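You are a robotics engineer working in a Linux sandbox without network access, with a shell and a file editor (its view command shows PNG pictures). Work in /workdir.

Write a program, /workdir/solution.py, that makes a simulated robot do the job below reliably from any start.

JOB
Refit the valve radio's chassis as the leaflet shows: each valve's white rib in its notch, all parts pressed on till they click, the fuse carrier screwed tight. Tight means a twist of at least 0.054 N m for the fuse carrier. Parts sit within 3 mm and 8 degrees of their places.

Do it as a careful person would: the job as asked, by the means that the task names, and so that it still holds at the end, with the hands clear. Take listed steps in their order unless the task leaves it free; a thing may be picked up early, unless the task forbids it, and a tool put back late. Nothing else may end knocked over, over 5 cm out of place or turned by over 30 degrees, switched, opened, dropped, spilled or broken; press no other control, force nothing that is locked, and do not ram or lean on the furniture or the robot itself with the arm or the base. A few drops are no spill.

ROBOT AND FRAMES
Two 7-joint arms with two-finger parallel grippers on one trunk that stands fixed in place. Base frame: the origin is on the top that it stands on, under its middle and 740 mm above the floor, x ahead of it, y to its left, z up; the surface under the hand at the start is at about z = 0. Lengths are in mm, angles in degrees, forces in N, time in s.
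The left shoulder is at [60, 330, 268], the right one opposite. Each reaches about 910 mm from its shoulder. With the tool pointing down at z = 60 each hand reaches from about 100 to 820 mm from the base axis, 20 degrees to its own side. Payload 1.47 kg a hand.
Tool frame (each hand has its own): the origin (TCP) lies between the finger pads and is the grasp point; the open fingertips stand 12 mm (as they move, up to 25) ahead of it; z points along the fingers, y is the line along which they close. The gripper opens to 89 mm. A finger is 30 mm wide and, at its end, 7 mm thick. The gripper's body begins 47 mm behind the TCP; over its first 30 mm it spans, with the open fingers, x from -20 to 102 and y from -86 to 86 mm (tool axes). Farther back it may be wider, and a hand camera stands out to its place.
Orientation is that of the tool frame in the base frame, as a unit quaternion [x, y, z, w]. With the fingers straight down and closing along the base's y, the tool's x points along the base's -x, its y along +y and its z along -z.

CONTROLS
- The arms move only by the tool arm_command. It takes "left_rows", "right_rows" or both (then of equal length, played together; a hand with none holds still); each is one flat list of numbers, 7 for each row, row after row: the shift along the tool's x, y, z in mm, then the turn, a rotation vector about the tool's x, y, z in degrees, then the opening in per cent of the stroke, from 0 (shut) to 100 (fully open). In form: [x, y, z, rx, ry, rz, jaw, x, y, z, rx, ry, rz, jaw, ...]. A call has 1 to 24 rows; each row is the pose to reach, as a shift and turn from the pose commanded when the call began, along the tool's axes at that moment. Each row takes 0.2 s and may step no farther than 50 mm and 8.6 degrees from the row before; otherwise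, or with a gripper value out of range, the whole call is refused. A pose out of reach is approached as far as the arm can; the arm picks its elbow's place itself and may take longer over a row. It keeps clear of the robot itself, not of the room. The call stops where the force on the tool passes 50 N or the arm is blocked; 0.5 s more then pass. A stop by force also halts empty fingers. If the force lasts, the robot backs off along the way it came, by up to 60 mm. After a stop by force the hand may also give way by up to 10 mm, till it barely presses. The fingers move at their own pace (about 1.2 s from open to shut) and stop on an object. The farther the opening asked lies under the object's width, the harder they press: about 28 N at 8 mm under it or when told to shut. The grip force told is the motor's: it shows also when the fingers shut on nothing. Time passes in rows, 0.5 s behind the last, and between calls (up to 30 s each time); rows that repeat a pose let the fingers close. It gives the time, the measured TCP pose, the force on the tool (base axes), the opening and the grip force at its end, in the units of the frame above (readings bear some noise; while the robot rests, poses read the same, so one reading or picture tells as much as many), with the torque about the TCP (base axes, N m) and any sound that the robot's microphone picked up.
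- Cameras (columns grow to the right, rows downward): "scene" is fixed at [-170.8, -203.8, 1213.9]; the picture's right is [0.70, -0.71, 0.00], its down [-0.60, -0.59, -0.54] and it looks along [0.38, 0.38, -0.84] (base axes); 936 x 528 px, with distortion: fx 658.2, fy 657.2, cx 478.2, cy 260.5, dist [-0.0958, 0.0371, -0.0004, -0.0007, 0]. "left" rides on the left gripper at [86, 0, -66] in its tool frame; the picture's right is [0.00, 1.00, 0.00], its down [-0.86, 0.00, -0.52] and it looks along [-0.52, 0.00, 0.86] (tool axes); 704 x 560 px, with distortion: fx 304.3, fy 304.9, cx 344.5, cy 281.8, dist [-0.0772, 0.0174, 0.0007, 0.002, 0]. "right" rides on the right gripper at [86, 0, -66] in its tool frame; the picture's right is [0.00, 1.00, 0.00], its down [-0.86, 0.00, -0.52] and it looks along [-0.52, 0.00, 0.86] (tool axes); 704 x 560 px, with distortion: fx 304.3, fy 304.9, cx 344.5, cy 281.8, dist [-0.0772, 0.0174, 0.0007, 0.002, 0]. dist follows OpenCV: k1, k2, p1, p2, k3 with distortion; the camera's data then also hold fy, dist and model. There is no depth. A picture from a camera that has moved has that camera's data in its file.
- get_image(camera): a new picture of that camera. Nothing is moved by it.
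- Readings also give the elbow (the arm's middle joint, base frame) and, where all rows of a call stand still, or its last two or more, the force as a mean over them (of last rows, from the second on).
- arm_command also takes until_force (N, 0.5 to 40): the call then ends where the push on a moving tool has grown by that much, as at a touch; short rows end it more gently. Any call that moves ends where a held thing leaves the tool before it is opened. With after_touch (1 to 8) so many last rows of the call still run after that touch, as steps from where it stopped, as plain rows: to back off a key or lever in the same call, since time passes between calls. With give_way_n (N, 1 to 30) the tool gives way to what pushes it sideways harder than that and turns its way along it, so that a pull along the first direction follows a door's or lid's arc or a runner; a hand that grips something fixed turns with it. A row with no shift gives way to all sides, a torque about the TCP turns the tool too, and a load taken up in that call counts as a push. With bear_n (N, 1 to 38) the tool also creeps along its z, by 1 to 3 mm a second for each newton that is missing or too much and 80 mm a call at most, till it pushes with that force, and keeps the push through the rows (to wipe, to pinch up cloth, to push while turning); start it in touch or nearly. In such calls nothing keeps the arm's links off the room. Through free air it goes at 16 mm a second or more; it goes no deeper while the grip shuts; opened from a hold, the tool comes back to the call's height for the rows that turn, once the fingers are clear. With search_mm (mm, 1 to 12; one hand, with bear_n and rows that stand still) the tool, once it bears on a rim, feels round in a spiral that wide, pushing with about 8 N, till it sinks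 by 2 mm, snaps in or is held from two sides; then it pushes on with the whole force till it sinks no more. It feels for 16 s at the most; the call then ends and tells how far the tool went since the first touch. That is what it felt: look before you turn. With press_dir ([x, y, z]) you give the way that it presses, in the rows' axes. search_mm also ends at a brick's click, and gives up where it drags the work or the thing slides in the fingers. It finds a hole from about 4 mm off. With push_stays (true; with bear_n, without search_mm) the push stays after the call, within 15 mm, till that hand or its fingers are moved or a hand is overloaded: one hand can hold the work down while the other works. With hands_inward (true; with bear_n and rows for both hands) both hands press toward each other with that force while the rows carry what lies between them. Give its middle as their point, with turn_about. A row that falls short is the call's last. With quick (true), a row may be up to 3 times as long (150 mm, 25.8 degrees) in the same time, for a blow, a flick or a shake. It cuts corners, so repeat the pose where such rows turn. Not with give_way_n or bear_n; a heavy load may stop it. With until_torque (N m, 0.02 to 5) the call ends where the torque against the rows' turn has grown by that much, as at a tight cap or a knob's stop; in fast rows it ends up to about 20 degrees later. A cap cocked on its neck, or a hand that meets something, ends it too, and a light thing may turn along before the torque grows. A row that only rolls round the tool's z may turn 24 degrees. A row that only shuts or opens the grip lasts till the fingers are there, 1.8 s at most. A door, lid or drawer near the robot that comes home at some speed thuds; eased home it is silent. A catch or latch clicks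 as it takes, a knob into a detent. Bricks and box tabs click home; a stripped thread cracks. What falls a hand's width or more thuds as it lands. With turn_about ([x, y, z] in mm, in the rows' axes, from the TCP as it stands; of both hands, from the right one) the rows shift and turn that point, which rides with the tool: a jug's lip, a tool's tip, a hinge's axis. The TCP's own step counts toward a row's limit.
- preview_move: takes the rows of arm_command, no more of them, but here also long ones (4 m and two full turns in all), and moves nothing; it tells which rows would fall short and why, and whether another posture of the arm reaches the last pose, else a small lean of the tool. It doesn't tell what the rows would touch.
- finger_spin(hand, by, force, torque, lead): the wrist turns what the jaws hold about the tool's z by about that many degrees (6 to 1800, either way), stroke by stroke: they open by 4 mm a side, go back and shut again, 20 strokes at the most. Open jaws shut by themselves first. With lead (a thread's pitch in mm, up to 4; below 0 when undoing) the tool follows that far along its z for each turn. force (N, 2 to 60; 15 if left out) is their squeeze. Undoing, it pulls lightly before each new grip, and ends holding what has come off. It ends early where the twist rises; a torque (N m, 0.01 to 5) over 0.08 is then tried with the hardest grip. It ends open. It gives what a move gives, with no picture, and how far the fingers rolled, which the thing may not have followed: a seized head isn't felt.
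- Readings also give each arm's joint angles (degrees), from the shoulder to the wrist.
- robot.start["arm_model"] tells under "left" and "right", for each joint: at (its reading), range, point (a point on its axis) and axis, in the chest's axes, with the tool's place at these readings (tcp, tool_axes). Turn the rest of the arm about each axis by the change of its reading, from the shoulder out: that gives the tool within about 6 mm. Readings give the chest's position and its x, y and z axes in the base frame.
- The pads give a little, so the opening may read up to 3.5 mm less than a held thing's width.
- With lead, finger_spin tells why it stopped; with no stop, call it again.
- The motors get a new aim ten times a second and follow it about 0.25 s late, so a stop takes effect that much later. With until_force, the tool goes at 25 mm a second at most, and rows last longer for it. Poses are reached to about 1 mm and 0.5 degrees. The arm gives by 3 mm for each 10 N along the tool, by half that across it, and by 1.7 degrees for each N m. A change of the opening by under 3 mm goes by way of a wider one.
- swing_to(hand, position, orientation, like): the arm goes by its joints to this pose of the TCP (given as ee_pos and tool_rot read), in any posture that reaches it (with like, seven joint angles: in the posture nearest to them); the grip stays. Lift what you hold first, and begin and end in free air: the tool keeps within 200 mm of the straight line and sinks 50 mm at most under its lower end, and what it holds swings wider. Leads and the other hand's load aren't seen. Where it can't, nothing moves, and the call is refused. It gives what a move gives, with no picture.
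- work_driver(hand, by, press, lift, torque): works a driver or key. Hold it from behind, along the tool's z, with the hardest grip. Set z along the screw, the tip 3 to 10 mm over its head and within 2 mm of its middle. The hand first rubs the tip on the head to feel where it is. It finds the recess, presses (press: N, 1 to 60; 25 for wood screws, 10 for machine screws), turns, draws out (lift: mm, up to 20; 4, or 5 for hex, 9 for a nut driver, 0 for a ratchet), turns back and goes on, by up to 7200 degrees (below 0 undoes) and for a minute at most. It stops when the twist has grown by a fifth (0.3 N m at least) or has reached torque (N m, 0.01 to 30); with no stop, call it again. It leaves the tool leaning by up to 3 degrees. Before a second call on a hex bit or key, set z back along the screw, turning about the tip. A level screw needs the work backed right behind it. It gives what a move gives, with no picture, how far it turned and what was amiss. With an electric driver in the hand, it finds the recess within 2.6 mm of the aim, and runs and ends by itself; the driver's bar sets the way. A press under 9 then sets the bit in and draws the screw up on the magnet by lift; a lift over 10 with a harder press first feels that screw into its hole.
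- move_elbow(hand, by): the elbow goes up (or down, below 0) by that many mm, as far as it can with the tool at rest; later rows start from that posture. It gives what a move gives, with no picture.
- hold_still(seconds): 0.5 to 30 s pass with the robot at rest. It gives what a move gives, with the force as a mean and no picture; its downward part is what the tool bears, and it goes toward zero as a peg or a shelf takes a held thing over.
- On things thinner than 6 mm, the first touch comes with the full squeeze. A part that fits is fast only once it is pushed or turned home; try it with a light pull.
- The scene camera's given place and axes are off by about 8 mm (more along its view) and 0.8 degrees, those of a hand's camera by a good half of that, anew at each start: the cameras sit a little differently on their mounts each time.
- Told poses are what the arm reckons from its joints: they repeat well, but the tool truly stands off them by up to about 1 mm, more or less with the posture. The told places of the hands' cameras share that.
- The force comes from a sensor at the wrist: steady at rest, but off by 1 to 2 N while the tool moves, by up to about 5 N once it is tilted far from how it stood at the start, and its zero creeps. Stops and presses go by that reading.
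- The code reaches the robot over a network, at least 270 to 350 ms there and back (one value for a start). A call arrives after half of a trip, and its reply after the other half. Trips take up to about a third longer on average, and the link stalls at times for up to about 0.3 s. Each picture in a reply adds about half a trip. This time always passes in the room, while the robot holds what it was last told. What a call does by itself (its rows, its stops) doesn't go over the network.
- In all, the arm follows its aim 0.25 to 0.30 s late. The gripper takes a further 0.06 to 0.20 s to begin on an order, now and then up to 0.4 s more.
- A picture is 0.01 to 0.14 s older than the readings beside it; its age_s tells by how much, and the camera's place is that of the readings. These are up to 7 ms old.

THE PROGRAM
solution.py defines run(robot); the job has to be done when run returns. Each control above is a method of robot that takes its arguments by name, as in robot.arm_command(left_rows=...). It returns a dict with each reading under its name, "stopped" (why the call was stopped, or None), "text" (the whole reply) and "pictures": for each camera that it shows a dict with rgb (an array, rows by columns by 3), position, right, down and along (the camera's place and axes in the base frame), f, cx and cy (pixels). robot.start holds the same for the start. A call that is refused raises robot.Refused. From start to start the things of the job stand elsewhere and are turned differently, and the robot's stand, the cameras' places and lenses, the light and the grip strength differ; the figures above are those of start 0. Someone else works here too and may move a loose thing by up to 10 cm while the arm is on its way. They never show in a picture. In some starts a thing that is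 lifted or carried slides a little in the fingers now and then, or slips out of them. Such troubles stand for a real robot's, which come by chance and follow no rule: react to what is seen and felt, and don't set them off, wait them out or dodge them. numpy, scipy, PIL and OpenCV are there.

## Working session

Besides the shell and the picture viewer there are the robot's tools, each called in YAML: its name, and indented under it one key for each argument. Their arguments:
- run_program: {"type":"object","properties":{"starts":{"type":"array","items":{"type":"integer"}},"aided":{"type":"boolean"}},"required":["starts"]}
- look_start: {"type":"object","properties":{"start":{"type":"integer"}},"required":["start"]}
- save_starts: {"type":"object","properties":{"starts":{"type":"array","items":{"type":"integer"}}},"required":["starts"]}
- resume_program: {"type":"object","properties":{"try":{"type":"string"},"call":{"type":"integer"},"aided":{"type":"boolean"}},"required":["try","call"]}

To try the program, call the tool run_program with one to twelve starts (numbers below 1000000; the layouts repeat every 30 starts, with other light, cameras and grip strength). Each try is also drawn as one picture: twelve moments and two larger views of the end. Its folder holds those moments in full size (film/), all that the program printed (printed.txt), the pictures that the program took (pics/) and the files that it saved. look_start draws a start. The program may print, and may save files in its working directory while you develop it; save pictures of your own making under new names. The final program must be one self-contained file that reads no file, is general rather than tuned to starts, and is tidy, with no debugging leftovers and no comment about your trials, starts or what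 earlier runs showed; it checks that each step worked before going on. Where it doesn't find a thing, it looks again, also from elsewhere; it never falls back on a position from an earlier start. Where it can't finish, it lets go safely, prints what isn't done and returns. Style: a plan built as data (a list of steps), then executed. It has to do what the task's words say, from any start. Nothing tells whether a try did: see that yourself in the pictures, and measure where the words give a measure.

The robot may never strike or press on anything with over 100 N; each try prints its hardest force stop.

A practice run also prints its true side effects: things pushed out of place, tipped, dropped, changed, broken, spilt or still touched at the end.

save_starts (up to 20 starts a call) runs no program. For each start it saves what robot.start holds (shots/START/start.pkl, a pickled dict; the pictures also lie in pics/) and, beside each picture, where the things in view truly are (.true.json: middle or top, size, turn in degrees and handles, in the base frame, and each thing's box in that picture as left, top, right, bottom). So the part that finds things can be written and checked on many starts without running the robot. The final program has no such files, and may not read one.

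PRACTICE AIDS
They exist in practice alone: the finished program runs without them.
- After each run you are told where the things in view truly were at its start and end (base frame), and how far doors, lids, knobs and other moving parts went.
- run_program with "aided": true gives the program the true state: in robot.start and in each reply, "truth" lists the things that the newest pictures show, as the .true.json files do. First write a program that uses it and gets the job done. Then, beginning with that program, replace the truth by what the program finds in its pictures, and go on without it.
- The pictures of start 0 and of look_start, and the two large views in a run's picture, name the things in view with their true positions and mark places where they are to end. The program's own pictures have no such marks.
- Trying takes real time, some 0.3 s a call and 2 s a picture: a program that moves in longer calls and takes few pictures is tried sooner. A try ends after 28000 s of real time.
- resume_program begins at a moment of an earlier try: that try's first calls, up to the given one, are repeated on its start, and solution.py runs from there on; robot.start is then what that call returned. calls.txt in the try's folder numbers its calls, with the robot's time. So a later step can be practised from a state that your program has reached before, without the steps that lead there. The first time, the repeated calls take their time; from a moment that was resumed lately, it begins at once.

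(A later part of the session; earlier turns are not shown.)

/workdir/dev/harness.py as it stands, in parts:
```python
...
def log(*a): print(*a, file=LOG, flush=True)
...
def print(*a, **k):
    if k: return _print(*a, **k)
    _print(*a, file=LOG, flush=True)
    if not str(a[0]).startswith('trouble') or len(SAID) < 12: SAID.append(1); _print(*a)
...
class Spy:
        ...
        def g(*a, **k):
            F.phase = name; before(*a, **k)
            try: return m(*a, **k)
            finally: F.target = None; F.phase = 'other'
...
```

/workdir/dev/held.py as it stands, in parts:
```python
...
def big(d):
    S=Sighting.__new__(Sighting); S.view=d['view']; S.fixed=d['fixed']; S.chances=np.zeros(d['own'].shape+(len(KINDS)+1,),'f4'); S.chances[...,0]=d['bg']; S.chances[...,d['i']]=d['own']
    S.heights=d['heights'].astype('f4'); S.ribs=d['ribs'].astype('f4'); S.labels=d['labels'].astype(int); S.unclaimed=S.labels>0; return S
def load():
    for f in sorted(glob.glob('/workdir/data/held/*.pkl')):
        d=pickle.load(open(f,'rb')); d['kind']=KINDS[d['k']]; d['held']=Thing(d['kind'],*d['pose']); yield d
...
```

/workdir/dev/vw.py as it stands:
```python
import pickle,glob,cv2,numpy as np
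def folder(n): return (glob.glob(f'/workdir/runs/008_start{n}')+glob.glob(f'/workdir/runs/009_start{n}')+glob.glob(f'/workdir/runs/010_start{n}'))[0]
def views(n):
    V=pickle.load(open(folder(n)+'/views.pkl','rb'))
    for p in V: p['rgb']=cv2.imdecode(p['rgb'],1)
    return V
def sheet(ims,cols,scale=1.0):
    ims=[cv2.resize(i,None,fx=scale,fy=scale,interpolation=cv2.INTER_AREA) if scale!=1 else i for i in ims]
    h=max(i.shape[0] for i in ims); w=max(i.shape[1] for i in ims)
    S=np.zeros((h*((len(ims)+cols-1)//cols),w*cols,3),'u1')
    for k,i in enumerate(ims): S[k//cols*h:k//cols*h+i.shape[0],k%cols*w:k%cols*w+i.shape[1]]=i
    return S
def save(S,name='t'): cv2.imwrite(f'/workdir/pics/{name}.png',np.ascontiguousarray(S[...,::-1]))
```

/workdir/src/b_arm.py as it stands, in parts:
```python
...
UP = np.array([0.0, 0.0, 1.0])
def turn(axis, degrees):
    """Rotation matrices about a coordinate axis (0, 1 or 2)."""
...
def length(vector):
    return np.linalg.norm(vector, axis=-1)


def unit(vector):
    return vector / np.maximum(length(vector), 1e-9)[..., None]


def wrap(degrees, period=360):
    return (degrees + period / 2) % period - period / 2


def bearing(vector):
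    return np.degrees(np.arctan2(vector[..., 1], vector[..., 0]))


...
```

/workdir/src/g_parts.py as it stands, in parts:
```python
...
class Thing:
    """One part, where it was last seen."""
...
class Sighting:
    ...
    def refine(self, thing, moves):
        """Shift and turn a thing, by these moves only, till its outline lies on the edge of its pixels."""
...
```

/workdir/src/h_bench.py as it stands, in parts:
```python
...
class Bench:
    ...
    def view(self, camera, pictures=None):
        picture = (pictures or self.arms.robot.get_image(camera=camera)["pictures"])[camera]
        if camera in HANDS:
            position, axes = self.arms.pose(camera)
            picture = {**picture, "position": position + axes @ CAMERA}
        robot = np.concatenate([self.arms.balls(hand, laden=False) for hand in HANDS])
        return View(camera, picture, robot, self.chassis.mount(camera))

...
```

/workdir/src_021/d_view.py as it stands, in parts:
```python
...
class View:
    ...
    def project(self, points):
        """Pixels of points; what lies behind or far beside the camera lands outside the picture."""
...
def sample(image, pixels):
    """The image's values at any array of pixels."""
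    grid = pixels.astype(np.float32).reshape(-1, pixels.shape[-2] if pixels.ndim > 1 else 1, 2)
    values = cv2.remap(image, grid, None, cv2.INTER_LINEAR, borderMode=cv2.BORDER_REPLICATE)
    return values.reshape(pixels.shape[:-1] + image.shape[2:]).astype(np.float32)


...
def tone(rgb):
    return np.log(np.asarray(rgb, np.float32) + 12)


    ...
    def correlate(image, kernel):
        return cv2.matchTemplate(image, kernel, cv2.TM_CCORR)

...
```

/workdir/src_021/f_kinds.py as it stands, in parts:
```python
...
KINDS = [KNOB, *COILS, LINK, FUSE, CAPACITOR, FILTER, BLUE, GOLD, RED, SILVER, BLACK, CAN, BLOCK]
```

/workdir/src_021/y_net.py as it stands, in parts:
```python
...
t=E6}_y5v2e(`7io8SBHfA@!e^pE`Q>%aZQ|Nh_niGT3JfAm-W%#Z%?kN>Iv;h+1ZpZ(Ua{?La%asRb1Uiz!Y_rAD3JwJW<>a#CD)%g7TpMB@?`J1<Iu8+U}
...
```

```bash
cd /workdir; cat > dev/fits.py <<'E'
import glob,re,sys,numpy as np,collections
pat=sys.argv[1]; show=sys.argv[2:] ; S=collections.defaultdict(collections.Counter)
num=lambda s:np.array([float(x) for x in s.split()])
for f in sorted(glob.glob(f'runs/{pat}/log.txt')):
    T=open(f).read().split('== ')
    for b in T:
        if not b.startswith('fit'): continue
        m=re.match(r'fit (.*?) \[.*tcp z ([\d.]+)',b); name,z=m[1],float(m[2]); seq=[]; F0=None; p0=None; first=None
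        e=re.search(r'held true-est\(tool\) (\[.*?\] .*?tilt \S+)',b)
        for l in b.split('\n')[1:]:
            a=re.match(r'\s*(\d+) (arm_c|finge|swing) . [\d.]+ (\{.*?\})? ?\[(.*?)\] F \[(.*?)\]',l)
            if l.startswith('trouble'): seq.append('FAIL'); break
            if not a: continue
            p,F=num(a[4]),num(a[5]); o=a[3] or ''
            if a[2]=='swing':
                if seq: break
                F0=F; continue
            if p0 is None:
                p0,first=p,a[1]; F0=F if F0 is None else F0
                if 'TOUCH' not in l: continue
            if not o and 'heard' not in l: continue
            k='S' if 'search' in o else 'P' if 'bear' in o else 'T' if 'until' in o else 'spin' if 'torque' in o else 'm'
            seq.append('%s(%.1f,%.1f,%.1f|%.0f,%.0f,%.0f)%s'%(k,*(p-p0)[:2],p[2]-z,*(F-F0),'*' if 'snap' in l else '')+('pop' if 'pop' in l else ''))
        S[name.split()[-1] if 'filter' not in name else 'filter'][''.join(s[0]+('*' if '*' in s else '') for s in seq)]+=1
        if any(s in name for s in show) and not (len(seq)==1 and '*' in seq[0]): print(f.split('/')[1][9:],first,name.split()[0],e and e[1],*seq)
for k,v in S.items(): print(k,dict(v))
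E
python3 dev/fits.py '021*' valve screening | cut -c1-260
```

```text
101 280 blue [-1.4  0.2 -0.3] yaw 3.3 tilt 0 T(-0.1,-0.2,6.9|-0,-0,-0) S(-0.1,0.7,0.1|-0,-0,0)*
101 303 gold [-1.0 -0.4 -0.3] yaw 7.4 tilt 0 T(0.3,-0.6,9.0|-0,0,1) S(-0.5,0.8,0.0|1,-1,1)*
101 326 red [ 0.5 -0.4 -0.0] yaw 1.3 tilt 0 T(-0.8,-0.4,7.4|-1,0,1) S(-1.6,-0.3,-0.4|-0,-0,1)*
101 344 silver [-1.6 -0.3 -0.2] yaw -1.5 tilt 0 T(-0.2,0.3,7.1|0,0,-0) S(0.4,0.9,0.0|-0,-0,1)*
101 384 screening [-1.8 -0.0  0.0]  tilt 0 T(0.1,0.1,21.9|0,0,0) T(0.8,0.7,-0.4|2,2,-1)*
101 401 screening [-0.6  0.1 -0.5]  tilt 0 T(0.1,0.2,21.0|-0,0,0) T(-0.1,0.0,0.2|-0,0,1) T(0.0,-0.3,0.2|0,0,1)
101 409 screening [-0.6  0.2 -0.7]  tilt 0 T(0.0,0.3,20.8|0,-0,-0) T(-0.3,-0.2,0.6|1,-1,-2)*
101 426 screening [-0.7 -0.9 -0.6]  tilt 0 T(0.0,-0.3,21.8|-0,0,0) T(0.1,0.0,9.2|-0,0,0) S(-1.4,1.2,-0.2|-1,0,1)*
121 351 gold [0.1 0.6 0.0] yaw 7.1 tilt 0 T(0.0,0.5,8.6|-0,0,0) S(-0.9,1.0,0.5|-0,0,0)*
121 557 silver [ 0.1  1.1 -4.5] yaw -8.7 tilt 0 T(-0.9,1.1,13.0|-0,-0,1) S(-2.3,0.7,4.9|0,1,1)* m(-2.3,0.7,4.8|0,0,0)pop
121 629 screening [ 0.6 -0.1 -0.3]  tilt 0 T(-0.7,-0.6,21.5|-0,0,0) T(0.0,-0.7,10.9|-0,0,1) S(-1.2,1.6,0.8|-0,1,1)*
121 646 screening [ 0.9 -0.5 -0.9]  tilt 1 T(0.2,1.0,21.8|0,-0,-1) T(0.4,0.4,10.3|-0,-0,0)pop S(-0.2,2.4,0.6|1,2,1)* FAIL
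121 708 screening [ 3.4 -0.1  0.8]  tilt 0 T(0.8,0.0,22.1|0,0,0) T(0.7,-0.3,9.9|0,0,1) S(3.2,-1.2,0.0|0,0,2) T(3.3,-1.0,-0.1|-0,0,1)
121 717 screening [ 1.4 -0.8  0.4]  tilt 0 T(0.2,0.9,20.9|0,0,-0) T(0.1,1.2,9.7|-0,-0,1) S(2.1,2.6,0.0|0,1,0)*
121 737 screening [ 1.7  0.8 -0.4]  tilt 0 T(0.2,-0.1,21.7|0,-0,0) T(-0.2,-0.2,9.6|-0,0,1) S(-1.4,0.4,0.7|1,-1,1)*
128 375 silver [ 2.3 -0.0  1.0] yaw -1.2 tilt 0 T(0.1,0.2,9.9|-0,-0,1) S(-3.3,0.4,0.0|0,-1,0)*
128 410 screening [ 0.5  0.7 -0.4]  tilt 0 T(-0.5,0.6,21.7|0,1,0) T(0.0,0.5,-0.3|-0,1,1) T(0.0,0.5,-0.3|0,0,0)
128 418 screening [ 0.3  0.4 -0.6]  tilt 0 T(0.3,-0.4,21.2|-0,0,0) T(0.1,-0.4,-0.1|1,0,1) T(0.3,-0.5,-0.1|-0,0,1)
128 426 screening [-0.0  0.4  0.4]  tilt 0 T(-0.1,0.5,20.2|0,0,0) T(0.2,-0.1,-0.2|1,-1,-1)*
128 443 screening [ 1.3 -0.4 -0.6]  tilt 0 T(0.3,0.0,21.1|0,-0,-0) T(0.9,0.1,-0.1|-0,0,1) T(1.1,0.2,-0.1|-0,1,1)
128 451 screening [ 1.4 -0.5  0.2]  tilt 0 T(0.0,0.1,20.2|-0,0,-0) T(0.5,-1.0,-0.1|1,-2,-1)*
128 467 screening [ 0.9  0.6 -0.2]  tilt 0 T(-0.6,0.1,21.5|0,-0,-0) T(-0.4,-0.3,0.2|2,-1,-2)*
130 364 red [-1.9 -0.8 -0.4] yaw -0.2 tilt 0 T(-0.5,0.2,8.1|-0,1,1) S(-1.0,1.0,0.2|0,0,1)*
130 387 silver [ 3.5  0.1 -0.3] yaw -2.2 tilt 0 T(1.1,-0.7,9.3|1,0,1) S(2.7,-0.1,0.3|0,-1,1)*
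130 406 black [-1.7  0.2  0.1] yaw 0.9 tilt 0 T(0.1,-0.4,10.0|0,0,1) S(-0.5,0.7,7.4|-1,2,9) S(-1.3,-1.3,7.0|1,2,8) S(-2.1,0.9,6.0|1,-1,7) FAIL
130 444 screening [-0.0  0.3 -0.2]  tilt 0 T(-0.3,-0.4,21.9|-0,0,0) T(-0.1,-0.5,0.6|-0,0,1) T(0.0,-0.6,0.6|-0,0,1)
130 452 screening [-0.4  0.1  0.5]  tilt 0 T(-0.1,-0.3,20.8|0,-0,0) T(-0.1,-0.2,0.4|0,-0,1) T(0.3,-0.4,0.3|-0,-0,0)
130 460 screening [-1.2  0.1 -0.2]  tilt 0 T(0.7,-0.1,21.2|0,0,-0) T(0.6,0.3,0.8|0,1,0)*
130 476 screening [ 1.3 -0.4  0.4]  tilt 0 T(-0.9,0.4,21.2|0,0,0) T(-0.7,0.2,0.0|0,-0,1) T(-0.5,0.0,0.0|0,0,1)
130 484 screening [ 0.1 -0.8  0.1]  tilt 0 T(-0.1,-0.1,21.9|0,-0,-0) T(-0.5,-0.2,0.2|0,0,0)*
130 500 screening [-0.4 -0.7  0.2]  tilt 0 T(-0.1,0.5,21.1|-0,0,0) T(0.2,0.7,0.2|1,1,-1)*
132 491 gold [-1.1 -0.5 -0.8] yaw 1.0 tilt 0 T(0.4,-0.3,8.5|1,-1,1) S(0.9,-1.2,0.8|1,-0,1)*
132 524 silver [ 1.3  0.3 -0.0] yaw -2.7 tilt 0 T(0.5,0.3,7.9|-0,0,0) S(-0.2,0.6,0.0|0,0,1)*
132 557 screening [-0.1  0.3 -0.6]  tilt 0 T(0.4,-0.4,21.0|0,0,0) T(0.2,-0.2,0.1|0,-1,-0)*
132 574 screening [ 0.5  0.0 -0.7]  tilt 0 T(0.0,0.3,21.6|0,0,0) T(0.5,0.2,0.3|2,-0,-2)*
132 607 screening [-0.2 -0.3 -0.1]  tilt 0 T(0.2,0.1,22.1|-0,0,-0) T(0.2,-0.2,0.3|1,-1,-1)*
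140 385 gold [0.5 0.0 0.4] yaw -3.1 tilt 0 T(-0.8,0.2,6.8|-1,0,0) S(-1.0,0.0,-0.1|-0,-0,1)*
140 418 silver [  2.2  -0.6 -13.7] yaw -1.1 tilt 1 T(0.0,0.0,22.5|-1,-0,1) S(-1.4,0.1,13.7|-1,-1,1)*
140 462 screening [-0.5  0.3  0.1]  tilt 0 T(0.1,0.5,21.6|0,0,-0) T(0.0,0.7,-0.1|0,1,0)*
140 480 screening [ 0.3  0.1 -0.5]  tilt 0 T(0.2,-0.4,20.9|0,0,0) T(0.0,-1.1,0.6|0,0,-1)*
140 497 screening [-1.2  0.0  0.1]  tilt 0 T(0.0,0.2,21.2|0,-0,0) T(-0.6,0.5,0.2|2,1,-2)*
141 381 red [-1.4 -0.0 -0.3] yaw -0.9 tilt 1 T(0.6,0.3,6.5|0,1,-0) S(0.3,0.3,-0.1|-1,1,2)*
141 467 silver [ 0.9  0.1 -0.2] yaw -1.1 tilt 0 T(-0.4,-0.5,8.9|0,-0,0) S(-0.8,-1.1,0.3|-0,-1,1)*
141 504 screening [ 0.0  0.5 -0.1]  tilt 0 T(0.3,0.1,21.8|0,0,0) T(-0.1,0.5,8.2|-0,0,0) S(0.9,2.4,-0.8|-5,-1,9) T(1.0,2.2,-0.7|-0,-0,1)
141 513 screening [0.3 0.2 0.5]  tilt 0 T(-0.1,0.1,21.7|0,-0,0) T(0.3,0.2,-0.5|1,-0,-2)*
141 530 screening [-0.1  0.2 -0.2]  tilt 0 T(-0.3,0.1,21.7|-0,0,0) T(-0.1,0.2,-0.3|-0,0,1) T(0.1,0.1,-0.3|-0,0,1)
141 538 screening [ 0.2 -0.6  0.2]  tilt 0 T(0.3,-0.7,21.8|-0,0,0) T(0.5,-0.8,9.0|0,-0,-0) S(0.0,-0.9,0.4|0,-1,1)*
141 556 screening [-4.5  0.4 -2.1]  tilt 5 T(0.6,0.1,22.1|0,0,0)pop T(-0.2,-0.1,9.9|-0,0,1) S(-0.6,-0.8,3.9|-0,0,1) S(-5.0,-0.3,2.4|-0,-0,0)* FAIL
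141 601 red [-1.3 -0.8 -0.2] yaw -1.0 tilt 0 T(0.2,-0.8,6.7|-0,-0,-0) S(0.0,-1.1,0.0|1,-0,1)*
141 618 screening [-0.0 -0.0 -0.4]  tilt 0 T(0.0,0.3,22.0|-0,0,0) T(0.2,0.0,0.2|2,-0,-2)*
144 379 screening [-1.4 -0.3  0.1]  tilt 0 T(0.4,-0.1,21.8|0,-0,-0) T(0.7,0.0,9.1|-0,-0,-1) S(1.6,0.9,0.2|0,0,0)*
144 402 screening [ 0.7 -0.7 -0.5]  tilt 0 T(0.6,0.1,21.6|-0,-0,0) T(0.3,-0.9,0.4|0,-1,1)*
144 418 screening [-1.2  0.4  0.4]  tilt 0 T(0.0,-0.4,21.4|1,-0,0) T(-0.4,-0.1,0.2|-1,1,-0)*
90 379 gold [ 0.0  0.6 -0.9] yaw 0.6 tilt 0 T(-0.6,0.0,7.6|-1,0,-0) S(-1.0,0.1,0.9|0,-0,1)*
90 453 screening [ 1.4  0.5 -0.4]  tilt 0 T(-0.1,0.1,21.8|0,0,0) T(0.0,0.1,0.4|0,0,1) T(0.0,0.2,0.4|0,0,1)
90 461 screening [0.8 0.3 0.4]  tilt 0 T(0.2,0.4,20.8|0,-0,0) T(-0.1,0.4,8.6|0,-0,0) S(-0.7,1.2,0.3|1,0,0)*
90 479 screening [1.2 0.0 0.5]  tilt 0 T(-0.2,0.5,21.2|0,0,0) T(-0.4,0.5,0.4|0,2,-1)*
90 496 screening [ 1.4  0.7 -0.2]  tilt 0 T(-0.8,0.9,21.6|0,-0,-0) T(-0.9,0.7,1.4|0,1,0) T(-0.5,1.2,0.3|0,0,1)*
94 339 gold [-0.2  0.3 -0.2] yaw 2.0 tilt 0 T(-0.4,-0.1,7.4|0,0,0) S(-0.8,-0.2,0.4|-0,-0,1)*
94 None red None FAIL
94 None red None FAIL
94 None red None FAIL
94 None red None FAIL
94 None red None FAIL
94 None red None FAIL
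94 None red None FAIL
94 None red None FAIL
94 None red None FAIL
95 331 red [ 2.0  0.1 -0.2] yaw -1.7 tilt 0 T(-0.5,0.4,7.7|-1,1,0) S(-0.6,1.0,-0.1|-1,0,0)*
95 394 silver [ 0.5  0.4 -0.2] yaw -0.9 tilt 0 T(-1.2,0.0,7.3|-1,0,1) S(-1.5,-0.5,0.2|-0,0,1)*
95 431 screening [ 1.2  0.3 -0.9]  tilt 0 T(0.8,0.3,21.9|-0,-0,0) T(0.8,0.4,2.0|-0,-0,-0) T(0.8,0.2,0.6|-0,-0,0)*
95 448 screening [ 1.1 -0.3  0.0]  tilt 0 T(0.0,0.1,20.6|-0,-0,-0) T(0.1,0.1,0.2|0,0,1) T(0.5,-0.3,0.2|-0,0,1)
95 456 screening [0.8 0.3 0.5]  tilt 0 T(-0.4,0.7,20.6|0,-0,-0) T(0.2,0.8,0.5|1,0,-1)*
95 472 screening [ 0.6  0.7 -0.8]  tilt 0 T(0.2,0.2,21.1|0,-0,-0) T(0.8,-0.3,9.1|-0,-0,-0) S(0.1,-0.1,0.4|1,-0,0)*
97 319 blue [-0.9 -0.1  0.1] yaw -3.0 tilt 0 T(0.3,0.1,1.5|0,0,1) S(-3.3,1.7,-0.3|2,-3,-3)*
97 344 gold [-0.4 -0.7 -0.6] yaw 0.9 tilt 0 T(-0.3,0.2,8.2|-1,0,0) S(-0.9,0.6,0.8|-1,-0,1)*
97 395 silver [-0.6  0.0 -4.2] yaw -8.0 tilt 0 T(-0.4,0.4,11.0|-0,0,-0) S(-0.4,0.8,4.2|0,0,1)*
97 427 screening [-1.4 -0.5 -0.9]  tilt 0 T(0.4,-0.5,22.1|0,0,0) T(0.5,-0.4,0.6|-0,-0,1) T(0.8,-0.5,0.6|0,-0,1)
97 435 screening [-1.3 -0.2  0.5]  tilt 0 T(0.4,0.0,20.6|-0,0,0) T(0.9,0.5,8.9|0,0,-0) S(1.5,0.9,0.8|-0,0,1)*
97 453 screening [-0.5  0.1 -0.7]  tilt 1 T(0.6,-0.3,22.5|0,0,-0) T(0.5,-0.1,0.1|-0,0,1) T(0.8,-0.1,0.1|-0,-0,1)
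97 461 screening [-0.3 -0.8 -0.0]  tilt 1 T(0.4,-0.3,21.6|0,-0,0) T(-0.4,0.0,0.1|-1,0,-0)*
97 477 screening [ 0.0 -0.1  0.4]  tilt 0 T(0.2,0.5,20.8|0,-0,1) T(0.6,1.1,0.3|0,1,0)*
knob {'TS*': 18, 'T*': 17, 'TSS*': 1}
coil {'TS*': 21, 'T*': 15}
carrier {'Tss': 2, 'TSss': 8, 'TssF': 1, 'TSssF': 1}
link {'T*': 3, 'TS*': 8, 'T*F': 1}
capacitor {'TSS*': 6, 'TS*': 18}
filter {'TS*': 11, 'T*': 13}
valve {'TS*': 22, 'T*': 35, 'TS*m': 1, 'TSSSF': 1, 'F': 9}
can {'TT*': 22, 'TTT': 12, 'TTS*': 9, 'TTS*F': 1, 'TTST': 2, 'TTSS*F': 1, 'TTT*': 2}
```

```bash
cd /workdir/dev; export OMP_NUM_THREADS=1 OPENBLAS_NUM_THREADS=1; cat > t54.py <<'E'
from held import *
if not os.path.exists('/tmp/valves.pkl'):
  V=[]
  for f in sorted(glob.glob('/workdir/data/held/*.pkl')):
    d=pickle.load(open(f,'rb')); k=KINDS[d['k']]
    if not k.keyed: continue
    h=Thing(k,*d['pose']); S=big(d); p,A=d['tcp']; t=d['truth']
    if not h.standing or t['tilt']>10: continue
    rel=wrap(t['yaw']-90-bearing(S.view.position-h.foot))
    if abs(rel)>80: continue
    Y=turn(2,bearing(A[:,1])-90); g=S.refine(h,np.array([np.r_[UP,0,0,0],np.r_[.01*Y[:,1],0,0,0]])); S.view.robot_depth=S.view.rgb=None
    V.append(dict(run=d['run'],call=d['call'],k=d['k'],h=(h.foot,h.axes),g=(g.foot,g.axes),view=S.view,t=t,rel=rel,A=A,Y=Y))
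  pickle.dump(V,open('/tmp/valves.pkl','wb'))
V=pickle.load(open('/tmp/valves.pkl','rb'))
def rib(view,valve,ro=15,hw=2.1,span=60,con=.9,dz=0):
    ahead=bearing(view.position-valve.foot)
    def across(offsets): return -wrap(bearing(valve.foot+offsets-view.position)-ahead-180)
    band=12.3*turn(2,ahead+np.arange(-span,span+.1,1))[...,0]
    light=tone(sample(view.smooth,view.project(valve.foot+band[:,None]+np.outer((6+dz,8+dz,10+dz),UP))).min(-1)).mean(1)
    white=((light-np.percentile(light,30))/con).clip(0,1)
    u=across(band); total=np.cumsum((white-.5)*np.gradient(u))
    yaws=bearing(valve.axes[:,0])+np.arange(-20,20.1,.5)
    c=across(np.array([(r,s,0) for r in (12.3,ro) for s in (-hw,hw)])@turn(2,-yaws))
    score=(np.interp(c.max(1),u,total)-np.interp(c.min(1),u,total))/np.ptp(c,axis=1)
    w=np.maximum(score-score.max()+.05,0)
    return np.average(yaws,weights=w),score.max()
if __name__=='__main__':
  for kw in ({},dict(ro=14.5),dict(ro=15.5),dict(span=50),dict(con=.6),dict(con=1.2),dict(dz=2)):
   for which in 'hg':
    rows=[]
    for v in V:
        th=Thing(KINDS[v['k']],*v[which]); true=v['t']['yaw']-90; th.axes=turn(2,true+6); b,s=rib(v['view'],th,**kw); rows.append((v['rel'],wrap(b-true),s))
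    X=np.array(rows); o=''
    for lo,hi in ((0,10),(10,22),(22,37),(37,52),(52,67)):
        m=(abs(X[:,0])>=lo)&(abs(X[:,0])<hi); g=m&(X[:,2]>.2); o+=' | %d/%d b%.1f rms %.1f max %.1f'%(g.sum(),m.sum(),(X[g,1]*np.sign(X[g,0])).mean(),np.sqrt((X[g,1]**2).mean()),abs(X[g,1]).max(initial=0))
    print(kw,which,o)
E
python3 t54.py 2>&1 | grep -v Warn
```

```text
  m=(abs(X[:,0])>=lo)&(abs(X[:,0])<hi); g=m&(X[:,2]>.2); o+=' | %d/%d b%.1f rms %.1f max %.1f'%(g.sum(),m.sum(),(X[g,1]*np.sign(X[g,0])).mean(),np.sqrt((X[g,1]**2).mean()),abs(X[g,1]).max(initial=0))
  ret = ret.dtype.type(ret / rcount)
{} h  | 79/80 b-0.2 rms 1.5 max 4.3 | 49/53 b0.7 rms 1.7 max 4.1 | 69/71 b0.5 rms 6.0 max 12.9 | 14/23 b2.6 rms 3.5 max 6.5 | 0/18 bnan rms nan max 0.0
{} g  | 79/80 b-0.1 rms 1.4 max 4.3 | 49/53 b0.6 rms 1.7 max 6.3 | 68/71 b0.7 rms 6.2 max 14.3 | 15/23 b2.7 rms 3.7 max 6.6 | 0/18 bnan rms nan max 0.0
{'ro': 14.5} h  | 79/80 b-0.1 rms 1.6 max 4.6 | 49/53 b1.1 rms 1.9 max 4.6 | 69/71 b1.0 rms 5.9 max 13.1 | 14/23 b2.7 rms 3.5 max 6.5 | 0/18 bnan rms nan max 0.0
{'ro': 14.5} g  | 79/80 b-0.1 rms 1.4 max 4.5 | 49/53 b1.1 rms 2.0 max 6.9 | 68/71 b1.2 rms 6.2 max 13.9 | 16/23 b2.9 rms 3.8 max 6.6 | 0/18 bnan rms nan max 0.0
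{'ro': 15.5} h  | 78/80 b-0.3 rms 1.5 max 4.3 | 49/53 b0.2 rms 1.5 max 3.6 | 69/71 b0.1 rms 6.2 max 12.9 | 13/23 b2.3 rms 3.2 max 6.4 | 0/18 bnan rms nan max 0.0
{'ro': 15.5} g  | 79/80 b-0.2 rms 1.3 max 4.1 | 49/53 b0.2 rms 1.6 max 5.8 | 68/71 b0.3 rms 6.3 max 14.7 | 13/23 b2.0 rms 3.1 max 6.6 | 0/18 bnan rms nan max 0.0
{'span': 50} h  | 79/80 b-0.2 rms 1.5 max 4.3 | 49/53 b0.7 rms 1.7 max 4.1 | 65/71 b0.2 rms 5.8 max 12.3 | 3/23 b-1.1 rms 1.1 max 1.3 | 0/18 bnan rms nan max 0.0
{'span': 50} g  | 79/80 b-0.1 rms 1.4 max 4.3 | 49/53 b0.6 rms 1.7 max 6.3 | 66/71 b0.3 rms 5.9 max 14.3 | 4/23 b-1.0 rms 1.4 max 1.9 | 0/18 bnan rms nan max 0.0
{'con': 0.6} h  | 80/80 b-0.3 rms 1.7 max 7.8 | 49/53 b0.7 rms 1.7 max 4.0 | 69/71 b0.2 rms 5.5 max 12.1 | 16/23 b1.8 rms 3.1 max 6.6 | 0/18 bnan rms nan max 0.0
{'con': 0.6} g  | 80/80 b-0.2 rms 1.6 max 7.8 | 49/53 b0.6 rms 1.7 max 6.3 | 69/71 b0.3 rms 5.6 max 14.2 | 16/23 b1.3 rms 2.8 max 5.7 | 0/18 bnan rms nan max 0.0
{'con': 1.2} h  | 75/80 b-0.3 rms 1.4 max 4.3 | 49/53 b0.7 rms 1.7 max 4.1 | 65/71 b1.1 rms 6.6 max 15.2 | 7/23 b2.6 rms 3.1 max 4.6 | 0/18 bnan rms nan max 0.0
{'con': 1.2} g  | 77/80 b-0.2 rms 1.4 max 4.2 | 49/53 b0.6 rms 1.7 max 6.4 | 64/71 b1.3 rms 6.8 max 14.8 | 7/23 b1.8 rms 2.5 max 4.3 | 0/18 bnan rms nan max 0.0
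{'dz': 2} h  | 77/80 b-0.2 rms 1.5 max 4.4 | 49/53 b0.6 rms 1.6 max 4.0 | 70/71 b0.2 rms 5.9 max 12.2 | 14/23 b2.7 rms 3.5 max 6.3 | 0/18 bnan rms nan max 0.0
{'dz': 2} g  | 78/80 b-0.1 rms 1.4 max 4.2 | 49/53 b0.6 rms 1.7 max 6.4 | 69/71 b0.6 rms 6.0 max 15.1 | 15/23 b2.7 rms 3.7 max 6.5 | 0/18 bnan rms nan max 0.0
```

```bash
cd /workdir/dev; export OMP_NUM_THREADS=1 OPENBLAS_NUM_THREADS=1; cat > t55.py <<'E'
from t54 import *
from vw import *
ims=[]
for v in V:
    th=Thing(KINDS[v['k']],*v['h']); true=v['t']['yaw']-90; pr=wrap(bearing(th.axes[:,0])-true); th.axes=turn(2,true+6); b,s=rib(v['view'],th,ro=15.5); e=wrap(b-true)
    if abs(v['rel'])<52 and (abs(e)>3.2 or s<.2):
        print(v['run'],v['call'],th.kind.name,'rel %.0f err %.1f s %.2f prior %.1f pitch %.0f'%(v['rel'],e,s,pr,np.degrees(np.arcsin(v['A'][2,0]))),((v['t']['centre']-th.middle)@v['Y']).round(1),v['t']['tilt'])
        c=v['view'].project(th.foot+10*UP).round().astype(int); im=cv2.resize((v['view'].smooth[c[1]-45:c[1]+45,c[0]-45:c[0]+45]*1.6).clip(0,255).astype('u1'),None,fx=1.6,fy=1.6,interpolation=cv2.INTER_CUBIC); cv2.putText(im,'%d %.0f %.2f'%(v['call'],e,s),(2,140),0,.45,(0,255,0),1); ims.append(im)
save(sheet(ims[:60],10))
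E
python3 t55.py 2>&1 | cut -c1-130
```

```text
012_start100 139 black valve rel 10 err 24.9 s -0.34 prior 3.0 pitch 15 [0.9 2.7 2.1] 9
012_start100 494 black valve rel 29 err -4.9 s 0.43 prior 0.1 pitch 0 [-1.5  0.7  0. ] 2
012_start100 498 black valve rel 29 err -6.6 s 0.48 prior 0.1 pitch -0 [-1.  -0.   0.8] 2
012_start100 500 black valve rel 29 err -8.1 s 0.34 prior 0.1 pitch -0 [-1.2  0.4  0.5] 2
012_start101 657 red valve rel 1 err -3.8 s 0.47 prior 0.1 pitch -15 [ 0.1  0.5 -0.4] 0
012_start101 660 red valve rel 1 err -3.2 s 0.49 prior 0.3 pitch -15 [0.  0.5 0.7] 0
012_start101 697 black valve rel 31 err -7.5 s 0.43 prior -0.0 pitch -0 [-1.   0.4 -0.9] 2
012_start101 701 black valve rel 30 err -6.2 s 0.50 prior 0.4 pitch -0 [0.1 2.2 0.6] 9
012_start101 703 black valve rel 30 err 23.2 s 0.03 prior 0.4 pitch 0 [0.5 2.6 0.7] 9
012_start101 712 black valve rel 29 err -5.9 s 0.36 prior 1.1 pitch 0 [-0.4  2.5  1.9] 10
012_start101 725 black valve rel 31 err -10.9 s 0.42 prior -0.0 pitch 0 [-0.3  0.6 -0.3] 2
012_start101 731 black valve rel 31 err -11.4 s 0.43 prior 0.5 pitch -0 [-0.5  0.6  0.6] 2
012_start102 338 blue valve rel -12 err -3.5 s 0.42 prior -1.1 pitch 0 [-1.1 -0.1  0.4] 0
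012_start102 372 red valve rel -43 err -6.7 s 0.15 prior -0.3 pitch 0 [-0.9  0.7  0.1] 0
012_start102 375 red valve rel -43 err -3.5 s 0.25 prior 0.0 pitch -0 [-0.5  0.  -0.3] 1
012_start102 391 silver valve rel -28 err -7.3 s 0.31 prior -0.3 pitch -0 [0.3 1.3 0.2] 0
012_start102 395 silver valve rel -28 err -7.7 s 0.42 prior 0.1 pitch -0 [ 0.4 -0.1  0.2] 0
012_start102 410 black valve rel 31 err -4.8 s 0.37 prior 0.1 pitch -15 [-1.4  0.5 -0.2] 2
012_start102 414 black valve rel 31 err -3.2 s 0.47 prior -0.1 pitch -15 [-1.7  1.1  0.5] 2
012_start90 675 blue valve rel 32 err 3.4 s 0.33 prior -0.3 pitch -0 [ 2.9 -0.8  0.6] 1
012_start90 746 black valve rel 33 err 9.6 s 0.30 prior -0.2 pitch -0 [-0.7 -0.4 -0.5] 2
012_start90 749 black valve rel 32 err 12.7 s 0.27 prior 0.5 pitch 0 [-0.6 -0.9 -1. ] 2
012_start90 751 black valve rel 32 err 12.9 s 0.25 prior 0.5 pitch -0 [-1.1 -0.2 -0.7] 2
012_start92 579 silver valve rel -15 err -3.6 s 0.35 prior -0.0 pitch -0 [-2.1 -0.2 -0.1] 0
012_start92 641 black valve rel -31 err 8.2 s 0.44 prior 0.2 pitch -0 [-1.3 -0.7 -0.2] 2
012_start92 644 black valve rel -31 err 11.1 s 0.44 prior 1.0 pitch 0 [-0.5 -0.9 -0.1] 2
012_start92 646 black valve rel -31 err 11.9 s 0.43 prior 1.1 pitch -0 [-1.3 -0.1  0.1] 3
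012_start92 655 black valve rel -30 err 9.7 s 0.45 prior 0.0 pitch -0 [-2.8 -0.2  0.2] 9
012_start92 668 black valve rel -30 err 3.9 s 0.41 prior 0.4 pitch 0 [ 1.5  0.3 -0.3] 1
012_start92 671 black valve rel -30 err 6.7 s 0.40 prior 0.1 pitch 0 [ 0.6  0.8 -0.3] 1
012_start92 673 black valve rel -31 err 7.2 s 0.38 prior 0.7 pitch -0 [ 0.6  0.  -0.1] 1
012_start93 398 blue valve rel 32 err 5.3 s 0.26 prior -0.5 pitch 15 [0.7 1.6 0.9] 1
012_start93 400 blue valve rel 32 err 4.7 s 0.29 prior -0.5 pitch 15 [-0.7  0.5  0. ] 1
012_start93 413 gold valve rel -12 err -2.3 s -0.28 prior -0.1 pitch 30 [-1.2 -0.4 -0.1] 0
012_start93 418 gold valve rel -12 err -1.5 s -0.22 prior 0.4 pitch 30 [-0.   0.5  0.3] 0
012_start93 420 gold valve rel -12 err -5.8 s -0.10 prior 0.3 pitch 30 [-0.4  0.6 -0.1] 0
012_start93 472 black valve rel -28 err -9.4 s 0.38 prior -0.4 pitch -0 [-1.3  1.  -0.4] 1
012_start93 475 black valve rel -28 err -12.3 s 0.33 prior -0.8 pitch -0 [-0.9  0.8 -0.8] 2
012_start93 477 black valve rel -28 err -10.2 s 0.36 prior -0.8 pitch 0 [-0.5  1.2 -0.5] 2
012_start94 101 blue valve rel -43 err -12.6 s -0.09 prior 0.0 pitch 30 [-2.9  0.5 -0.1] 0
012_start94 107 blue valve rel -43 err -12.5 s -0.08 prior -0.1 pitch 30 [-2.1  0.5 -3.1] 0
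012_start94 109 blue valve rel -42 err -12.6 s -0.09 prior -0.0 pitch 30 [-2.2  0.2 -3. ] 0
012_start94 182 black valve rel -29 err -9.5 s 0.34 prior 0.1 pitch -0 [ 0.7  1.1 -0.3] 1
012_start94 185 black valve rel -29 err -9.1 s 0.38 prior 0.2 pitch -0 [1.6 0.  0. ] 1
012_start94 187 black valve rel -29 err -8.0 s 0.39 prior 0.3 pitch -0 [1.7 0.9 0.5] 1
012_start95 760 black valve rel -30 err -7.5 s 0.34 prior -0.1 pitch 0 [-2.3  0.1 -0.4] 1
012_start95 763 black valve rel -29 err -6.9 s 0.33 prior -0.2 pitch 0 [-3.1  0.6 -0.3] 1
012_start95 765 black valve rel -29 err -5.8 s 0.36 prior -0.0 pitch 0 [-3.3  0.1  0.1] 1
012_start96 422 black valve rel -51 err -2.0 s -0.00 prior 0.1 pitch 30 [-0.1 -0.1 -0.1] 0
012_start96 426 black valve rel -52 err -12.0 s 0.00 prior 0.8 pitch 30 [-0.7 -0.2  0.4] 0
012_start96 428 black valve rel -51 err -11.3 s -0.00 prior 0.3 pitch 30 [-1.   0.3  0. ] 0
012_start99 442 black valve rel 29 err 24.4 s -0.12 prior 1.0 pitch 0 [-0.4  1.   1. ] 8
012_start99 455 black valve rel 31 err -7.3 s 0.46 prior -0.0 pitch -0 [-1.   0.9 -0.2] 1
012_start99 458 black valve rel 30 err -5.2 s 0.47 prior 0.4 pitch 0 [-0.2  1.3 -0.4] 1
012_start99 460 black valve rel 30 err -6.5 s 0.43 prior -0.1 pitch -0 [-0.1  0.3  0. ] 1
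021_start121 572 silver valve rel -6 err -3.9 s 0.35 prior 7.2 pitch 0 [1.5 0.2 0.6] 0
021_start121 612 black valve rel 47 err 7.2 s 0.10 prior -0.8 pitch 0 [-1.5  0.5 -0.1] 1
021_start128 286 blue valve rel -6 err 7.4 s 0.05 prior -92.8 pitch 60 [-0.   0.5  0.4] 0
021_start128 374 silver valve rel -3 err 3.7 s 0.48 prior 1.2 pitch -0 [ 2.3 -0.1  1. ] 0
021_start130 343 gold valve rel 4 err -4.3 s 0.47 prior -2.3 pitch 0 [ 0.  -0.1  0.6] 0
021_start140 349 blue valve rel -44 err -8.2 s 0.12 prior 43.1 pitch 0 [-1.   1.2 -0.1] 0
021_start140 401 red valve rel -46 err -4.5 s 0.20 prior 0.0 pitch -0 [-0.3  0.4  0.4] 0
021_start140 417 silver valve rel -3 err -1.2 s 0.20 prior 1.1 pitch -0 [  2.1  -0.6 -13.7] 1
021_start140 446 black valve rel 34 err 4.0 s 0.34 prior -1.1 pitch 0 [-2.1 -0.   0.1] 1
021_start141 364 gold valve rel 43 err 4.8 s 0.21 prior 4.1 pitch 0 [-1.  -0.1 -0.4] 0
021_start141 487 black valve rel 43 err 5.7 s 0.19 prior 3.3 pitch -0 [-0.9 -0.   0.4] 0
021_start144 362 black valve rel -43 err -6.4 s 0.21 prior -1.5 pitch -0 [-1.4 -0.5 -0.5] 0
021_start90 436 black valve rel 31 err 7.6 s 0.36 prior 1.6 pitch -0 [-1.2  0.1  0.8] 0
021_start95 361 silver valve rel 9 err -3.5 s 0.45 prior -7.7 pitch -0 [1.5 0.1 1.6] 0
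```

```bash
cd /workdir/dev; export OMP_NUM_THREADS=1 OPENBLAS_NUM_THREADS=1; cat > t56.py <<'E'
from t54 import *
def centre(view,valve,heights=np.arange(3,17,2.),R=12.45):
    side=unit(np.cross(UP,view.position-valve.foot)); shifts=np.arange(-4,4.01,.125)
    pts=valve.foot+np.outer(heights,UP)[:,None,None]+(shifts[:,None]+np.array([-R-.4,-R+.4,R-.4,R+.4]))[...,None]*side
    t=tone(sample(view.smooth,view.project(pts))); e=length(t[:,:,1::2]-t[:,:,::2]); e=(e/(e+.25)).mean(0); s=e.mean(1)
    w=np.maximum(s-s.max()+.02,0)*(abs(shifts-shifts[s.argmax()])<.6)
    return np.average(shifts,weights=w)*side,s.max(),e[s.argmax()].min()
if __name__=='__main__':
  for R in (12.2,12.45,12.7,13):
   for which in 'hg':
    rows=[]
    for v in V:
        th=Thing(KINDS[v['k']],*v[which]); true=v['t']['yaw']-90; th.axes=turn(2,true+6); d,q,_=centre(v['view'],th,R=R); th.foot=th.foot+d; b,s=rib(v['view'],th,ro=15.5); rows.append((v['rel'],wrap(b-true),s,q))
        if R==12.45 and which=='g' and s>.2 and abs(rows[-1][1])>3.5: print('   ',v['run'],v['call'],th.kind.name,np.round(rows[-1],2),length(d).round(1),v['t']['tilt'])
    X=np.array(rows); o=''
    for lo,hi in ((0,10),(10,22),(22,37),(37,52)):
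        m=(abs(X[:,0])>=lo)&(abs(X[:,0])<hi); g=m&(X[:,2]>.2); o+=' | %d/%d b%.1f rms %.1f max %.1f'%(g.sum(),m.sum(),(X[g,1]*np.sign(X[g,0])).mean(),np.sqrt((X[g,1]**2).mean()),abs(X[g,1]).max(initial=0))
    print(R,which,o,X[:,3].mean().round(3))
E
python3 t56.py 2>&1 | cut -c1-170
```

```text
12.2 h  | 77/80 b-0.2 rms 3.0 max 12.0 | 51/53 b1.5 rms 5.1 max 17.5 | 67/71 b0.3 rms 4.5 max 13.8 | 10/23 b-0.8 rms 2.8 max 5.1 0.563
12.2 g  | 78/80 b0.0 rms 2.8 max 11.6 | 51/53 b1.2 rms 4.5 max 13.1 | 67/71 b0.5 rms 4.9 max 14.4 | 12/23 b0.1 rms 3.4 max 6.0 0.561
12.45 h  | 77/80 b-0.1 rms 2.1 max 10.5 | 51/53 b1.1 rms 4.4 max 14.9 | 68/71 b1.2 rms 3.8 max 10.8 | 14/23 b0.9 rms 2.2 max 5.2 0.581
    012_start100 136 black valve [13.36 -9.7   0.47  0.23] 1.7 1
    012_start100 139 black valve [ 10.22 -13.37   0.25   0.23] 3.3 9
    012_start100 418 blue valve [-12.04  -4.69   0.43   0.56] 1.3 0
    012_start100 480 silver valve [-0.75 -4.55  0.26  0.43] 1.2 0
    012_start101 622 blue valve [29.3   9.08  0.37  0.51] 1.4 0
    012_start101 681 silver valve [-0.08 -4.08  0.49  0.41] 1.0 1
    012_start101 683 silver valve [0.49 3.85 0.46 0.4 ] 0.9 0
    012_start101 701 black valve [ 30.25 -12.38   0.47   0.3 ] 4.0 9
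    012_start101 712 black valve [29.49 -6.02  0.37  0.22] 0.6 10
    012_start102 416 black valve [31.12  4.32  0.42  0.69] 1.5 2
    012_start90 727 silver valve [16.89 -7.63  0.49  0.42] 1.8 0
    012_start90 730 silver valve [16.96  5.65  0.47  0.42] 0.9 0
    012_start90 751 black valve [31.96  3.82  0.35  0.53] 1.5 2
    012_start91 383 gold valve [-14.07  -4.93   0.37   0.61] 0.7 0
    012_start92 493 blue valve [-15.44  -3.91   0.4    0.62] 0.6 0
    012_start92 516 gold valve [-0.06 -6.43  0.4   0.28] 1.9 0
    012_start92 518 gold valve [-0.07 10.8   0.39  0.45] 2.5 0
    012_start92 527 gold valve [-0.37 -6.35  0.45  0.33] 2.1 2
    012_start92 563 red valve [-60.15  15.45   0.22   0.32] 2.9 0
    012_start92 583 silver valve [-15.15  -5.05   0.42   0.51] 1.2 0
    012_start92 641 black valve [-30.72  -3.59   0.45   0.56] 2.6 2
    012_start92 655 black valve [-29.89   5.91   0.3    0.45] 2.2 9
    012_start93 395 blue valve [32.26 12.92  0.24  0.39] 1.9 0
    012_start93 400 blue valve [31.67  5.17  0.26  0.33] 0.1 1
    012_start93 420 gold valve [-12.16  -9.05   0.22   0.4 ] 3.7 0
    012_start93 453 silver valve [15.95  6.99  0.41  0.32] 1.4 0
    012_start93 456 silver valve [15.83  5.56  0.44  0.49] 1.4 0
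    012_start93 458 silver valve [15.84 15.25  0.32  0.42] 3.1 0
    012_start93 472 black valve [-28.44  -4.65   0.4    0.5 ] 0.9 1
    012_start93 477 black valve [-28.3   -5.79   0.39   0.47] 0.9 2
    012_start94 182 black valve [-29.19  -4.21   0.29   0.7 ] 0.8 1
    012_start94 187 black valve [-29.43  -5.34   0.4    0.53] 0.8 1
    012_start95 760 black valve [-29.53  -6.67   0.37   0.42] 0.0 1
    012_start95 765 black valve [-29.29  -8.84   0.37   0.41] 0.4 1
    012_start96 407 silver valve [ 3.22 -6.1   0.5   0.38] 1.5 0
    012_start96 409 silver valve [ 3.39 -4.15  0.48  0.35] 1.0 0
    012_start99 460 black valve [30.27 -4.14  0.43  0.49] 0.4 1
    021_start101 279 blue valve [-26.06  -8.31   0.43   0.54] 1.4 0
    021_start101 343 silver valve [14.5   3.75  0.45  0.45] 0.9 0
    021_start130 405 black valve [32.23  3.77  0.41  0.59] 0.1 0
    021_start132 490 gold valve [30.82  4.76  0.37  0.55] 0.3 0
    021_start141 364 gold valve [42.56  4.63  0.21  0.63] 0.2 0
    021_start94 313 blue valve [-11.93  -3.69   0.45   0.55] 1.2 0
    021_start97 411 black valve [-31.65   9.34   0.39   0.32] 2.5 1
12.45 g  | 78/80 b0.1 rms 2.2 max 10.8 | 51/53 b1.0 rms 4.3 max 15.3 | 68/71 b1.1 rms 4.1 max 12.9 | 14/23 b0.6 rms 2.0 max 4.6 0.579
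12.7 h  | 78/80 b-0.2 rms 1.7 max 10.1 | 51/53 b1.0 rms 4.2 max 13.9 | 68/71 b1.2 rms 3.4 max 9.5 | 13/23 b1.2 rms 2.2 max 4.1 0.59
12.7 g  | 78/80 b-0.3 rms 2.2 max 13.8 | 50/53 b1.1 rms 3.4 max 13.8 | 67/71 b1.0 rms 3.8 max 12.4 | 13/23 b1.7 rms 2.3 max 4.4 0.59
13 h  | 78/80 b-0.2 rms 1.5 max 8.6 | 52/53 b-0.4 rms 4.9 max 18.0 | 68/71 b1.8 rms 3.5 max 11.8 | 14/23 b1.8 rms 2.3 max 4.2 0.585
13 g  | 79/80 b-0.2 rms 1.6 max 8.6 | 51/53 b0.5 rms 3.4 max 12.9 | 67/71 b1.1 rms 3.5 max 12.5 | 14/23 b1.8 rms 2.2 max 4.2 0.586
```

```bash
cd /workdir/dev; export OMP_NUM_THREADS=1 OPENBLAS_NUM_THREADS=1; cat > t56.py <<'E'
from t54 import *
def centre(view,valve,heights=np.arange(7,17,1.5),R=12.45,sat=.5,out=1.,inn=3.,pr=.02):
    side=unit(np.cross(UP,view.position-valve.foot)); u=np.arange(-20,20.01,.125)
    t=tone(sample(view.smooth,view.project(valve.foot+np.outer(heights,UP)[:,None]+u[:,None]*side)))
    base=np.median(t[:,abs(u)<10],(0,1)); D=(length(t-base)/sat).clip(0,1).mean(0)
    k=np.where((abs(u)>R)&(abs(u)<R+out),1/out,np.where((abs(u)<R)&(abs(u)>R-inn),-1/inn,0))/16
    s=np.correlate(D,k,'same')-pr*u**2*.5
    w=np.maximum(s-s.max()+.03,0)
    return np.average(u,weights=w)*side,s.max(),0
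if __name__=='__main__':
  for kw in ({},dict(R=12.7),dict(R=12.2),dict(sat=.8),dict(sat=.35),dict(inn=1.5),dict(out=2),dict(out=2,inn=2,sat=.8),dict(pr=.05),dict(pr=.1),dict(pr=.1,out=2,inn=2,sat=.8),dict(pr=100)):
   for which in 'g':
    rows=[]
    for v in V:
        if v['t']['tilt']>3: continue
        th=Thing(KINDS[v['k']],*v[which]); true=v['t']['yaw']-90; th.axes=turn(2,true+6); d,q,_=centre(v['view'],th,**kw); th.foot=th.foot+d; b,s=rib(v['view'],th,ro=15.5); rows.append((v['rel'],wrap(b-true),s,q))
        if 0 and s>.2 and abs(rows[-1][1])>3.5: print('   ',v['run'],v['call'],th.kind.name,np.round(rows[-1],2),length(d).round(1),v['t']['tilt'])
    X=np.array(rows); o=''
    for lo,hi in ((0,10),(10,22),(22,37),(37,52)):
        m=(abs(X[:,0])>=lo)&(abs(X[:,0])<hi); g=m&(X[:,2]>.2); o+=' | %d/%d b%.1f rms %.1f max %.1f'%(g.sum(),m.sum(),(X[g,1]*np.sign(X[g,0])).mean(),np.sqrt((X[g,1]**2).mean()),abs(X[g,1]).max(initial=0))
    print(o,X[:,3].mean().round(3),kw)
E
python3 t56.py 2>&1 | cut -c1-200
```

```text
 | 78/80 b0.4 rms 4.0 max 9.6 | 50/52 b-0.2 rms 5.5 max 15.8 | 64/66 b0.7 rms 6.4 max 13.8 | 13/23 b-3.1 rms 6.2 max 14.1 0.228 {}
 | 78/80 b0.3 rms 4.0 max 9.2 | 50/52 b-0.1 rms 5.5 max 12.7 | 64/66 b1.4 rms 6.1 max 13.8 | 12/23 b-4.5 rms 7.6 max 14.0 0.221 {'R': 12.7}
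 | 78/80 b0.3 rms 3.9 max 9.5 | 50/52 b-0.5 rms 5.3 max 16.3 | 62/66 b0.3 rms 6.2 max 13.8 | 14/23 b-2.5 rms 5.8 max 14.5 0.235 {'R': 12.2}
 | 78/80 b0.4 rms 3.9 max 8.6 | 50/52 b0.5 rms 5.7 max 18.7 | 64/66 b0.1 rms 5.9 max 13.8 | 14/23 b0.2 rms 2.7 max 5.7 0.273 {'sat': 0.8}
 | 78/80 b0.6 rms 4.9 max 11.0 | 50/52 b-1.2 rms 6.3 max 13.9 | 65/66 b0.5 rms 7.2 max 14.8 | 13/23 b-5.4 rms 7.9 max 12.6 0.184 {'sat': 0.35}
 | 78/80 b0.2 rms 4.3 max 9.0 | 50/52 b0.6 rms 5.1 max 10.6 | 63/66 b1.5 rms 6.1 max 15.4 | 11/23 b-2.0 rms 4.6 max 10.9 0.172 {'inn': 1.5}
 | 78/80 b0.3 rms 4.2 max 9.6 | 50/52 b-0.2 rms 6.1 max 15.2 | 63/66 b0.9 rms 6.6 max 17.3 | 13/23 b-4.3 rms 8.2 max 18.2 0.243 {'out': 2}
 | 78/80 b0.9 rms 4.3 max 11.7 | 50/52 b1.2 rms 6.3 max 16.8 | 64/66 b0.7 rms 6.4 max 17.5 | 12/23 b1.8 rms 2.8 max 5.3 0.262 {'out': 2, 'inn': 2, 'sat': 0.8}
 | 78/80 b0.4 rms 3.2 max 10.6 | 50/52 b0.1 rms 4.5 max 11.3 | 63/66 b0.1 rms 6.1 max 13.8 | 13/23 b-1.1 rms 4.3 max 11.3 0.21 {'pr': 0.05}
 | 78/80 b0.2 rms 2.7 max 11.2 | 49/52 b0.2 rms 3.4 max 9.4 | 64/66 b-0.2 rms 6.3 max 14.1 | 13/23 b0.7 rms 2.6 max 4.8 0.195 {'pr': 0.1}
 | 78/80 b0.2 rms 2.7 max 9.4 | 49/52 b-0.5 rms 3.5 max 7.8 | 64/66 b0.8 rms 5.2 max 13.4 | 13/23 b2.0 rms 2.8 max 5.1 0.225 {'pr': 0.1, 'out': 2, 'inn': 2, 'sat': 0.8}
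 | 79/80 b-0.2 rms 1.3 max 4.1 | 49/52 b0.2 rms 1.6 max 5.8 | 66/66 b0.6 rms 6.1 max 12.9 | 13/23 b2.0 rms 3.1 max 6.6 0.155 {'pr': 100}
```

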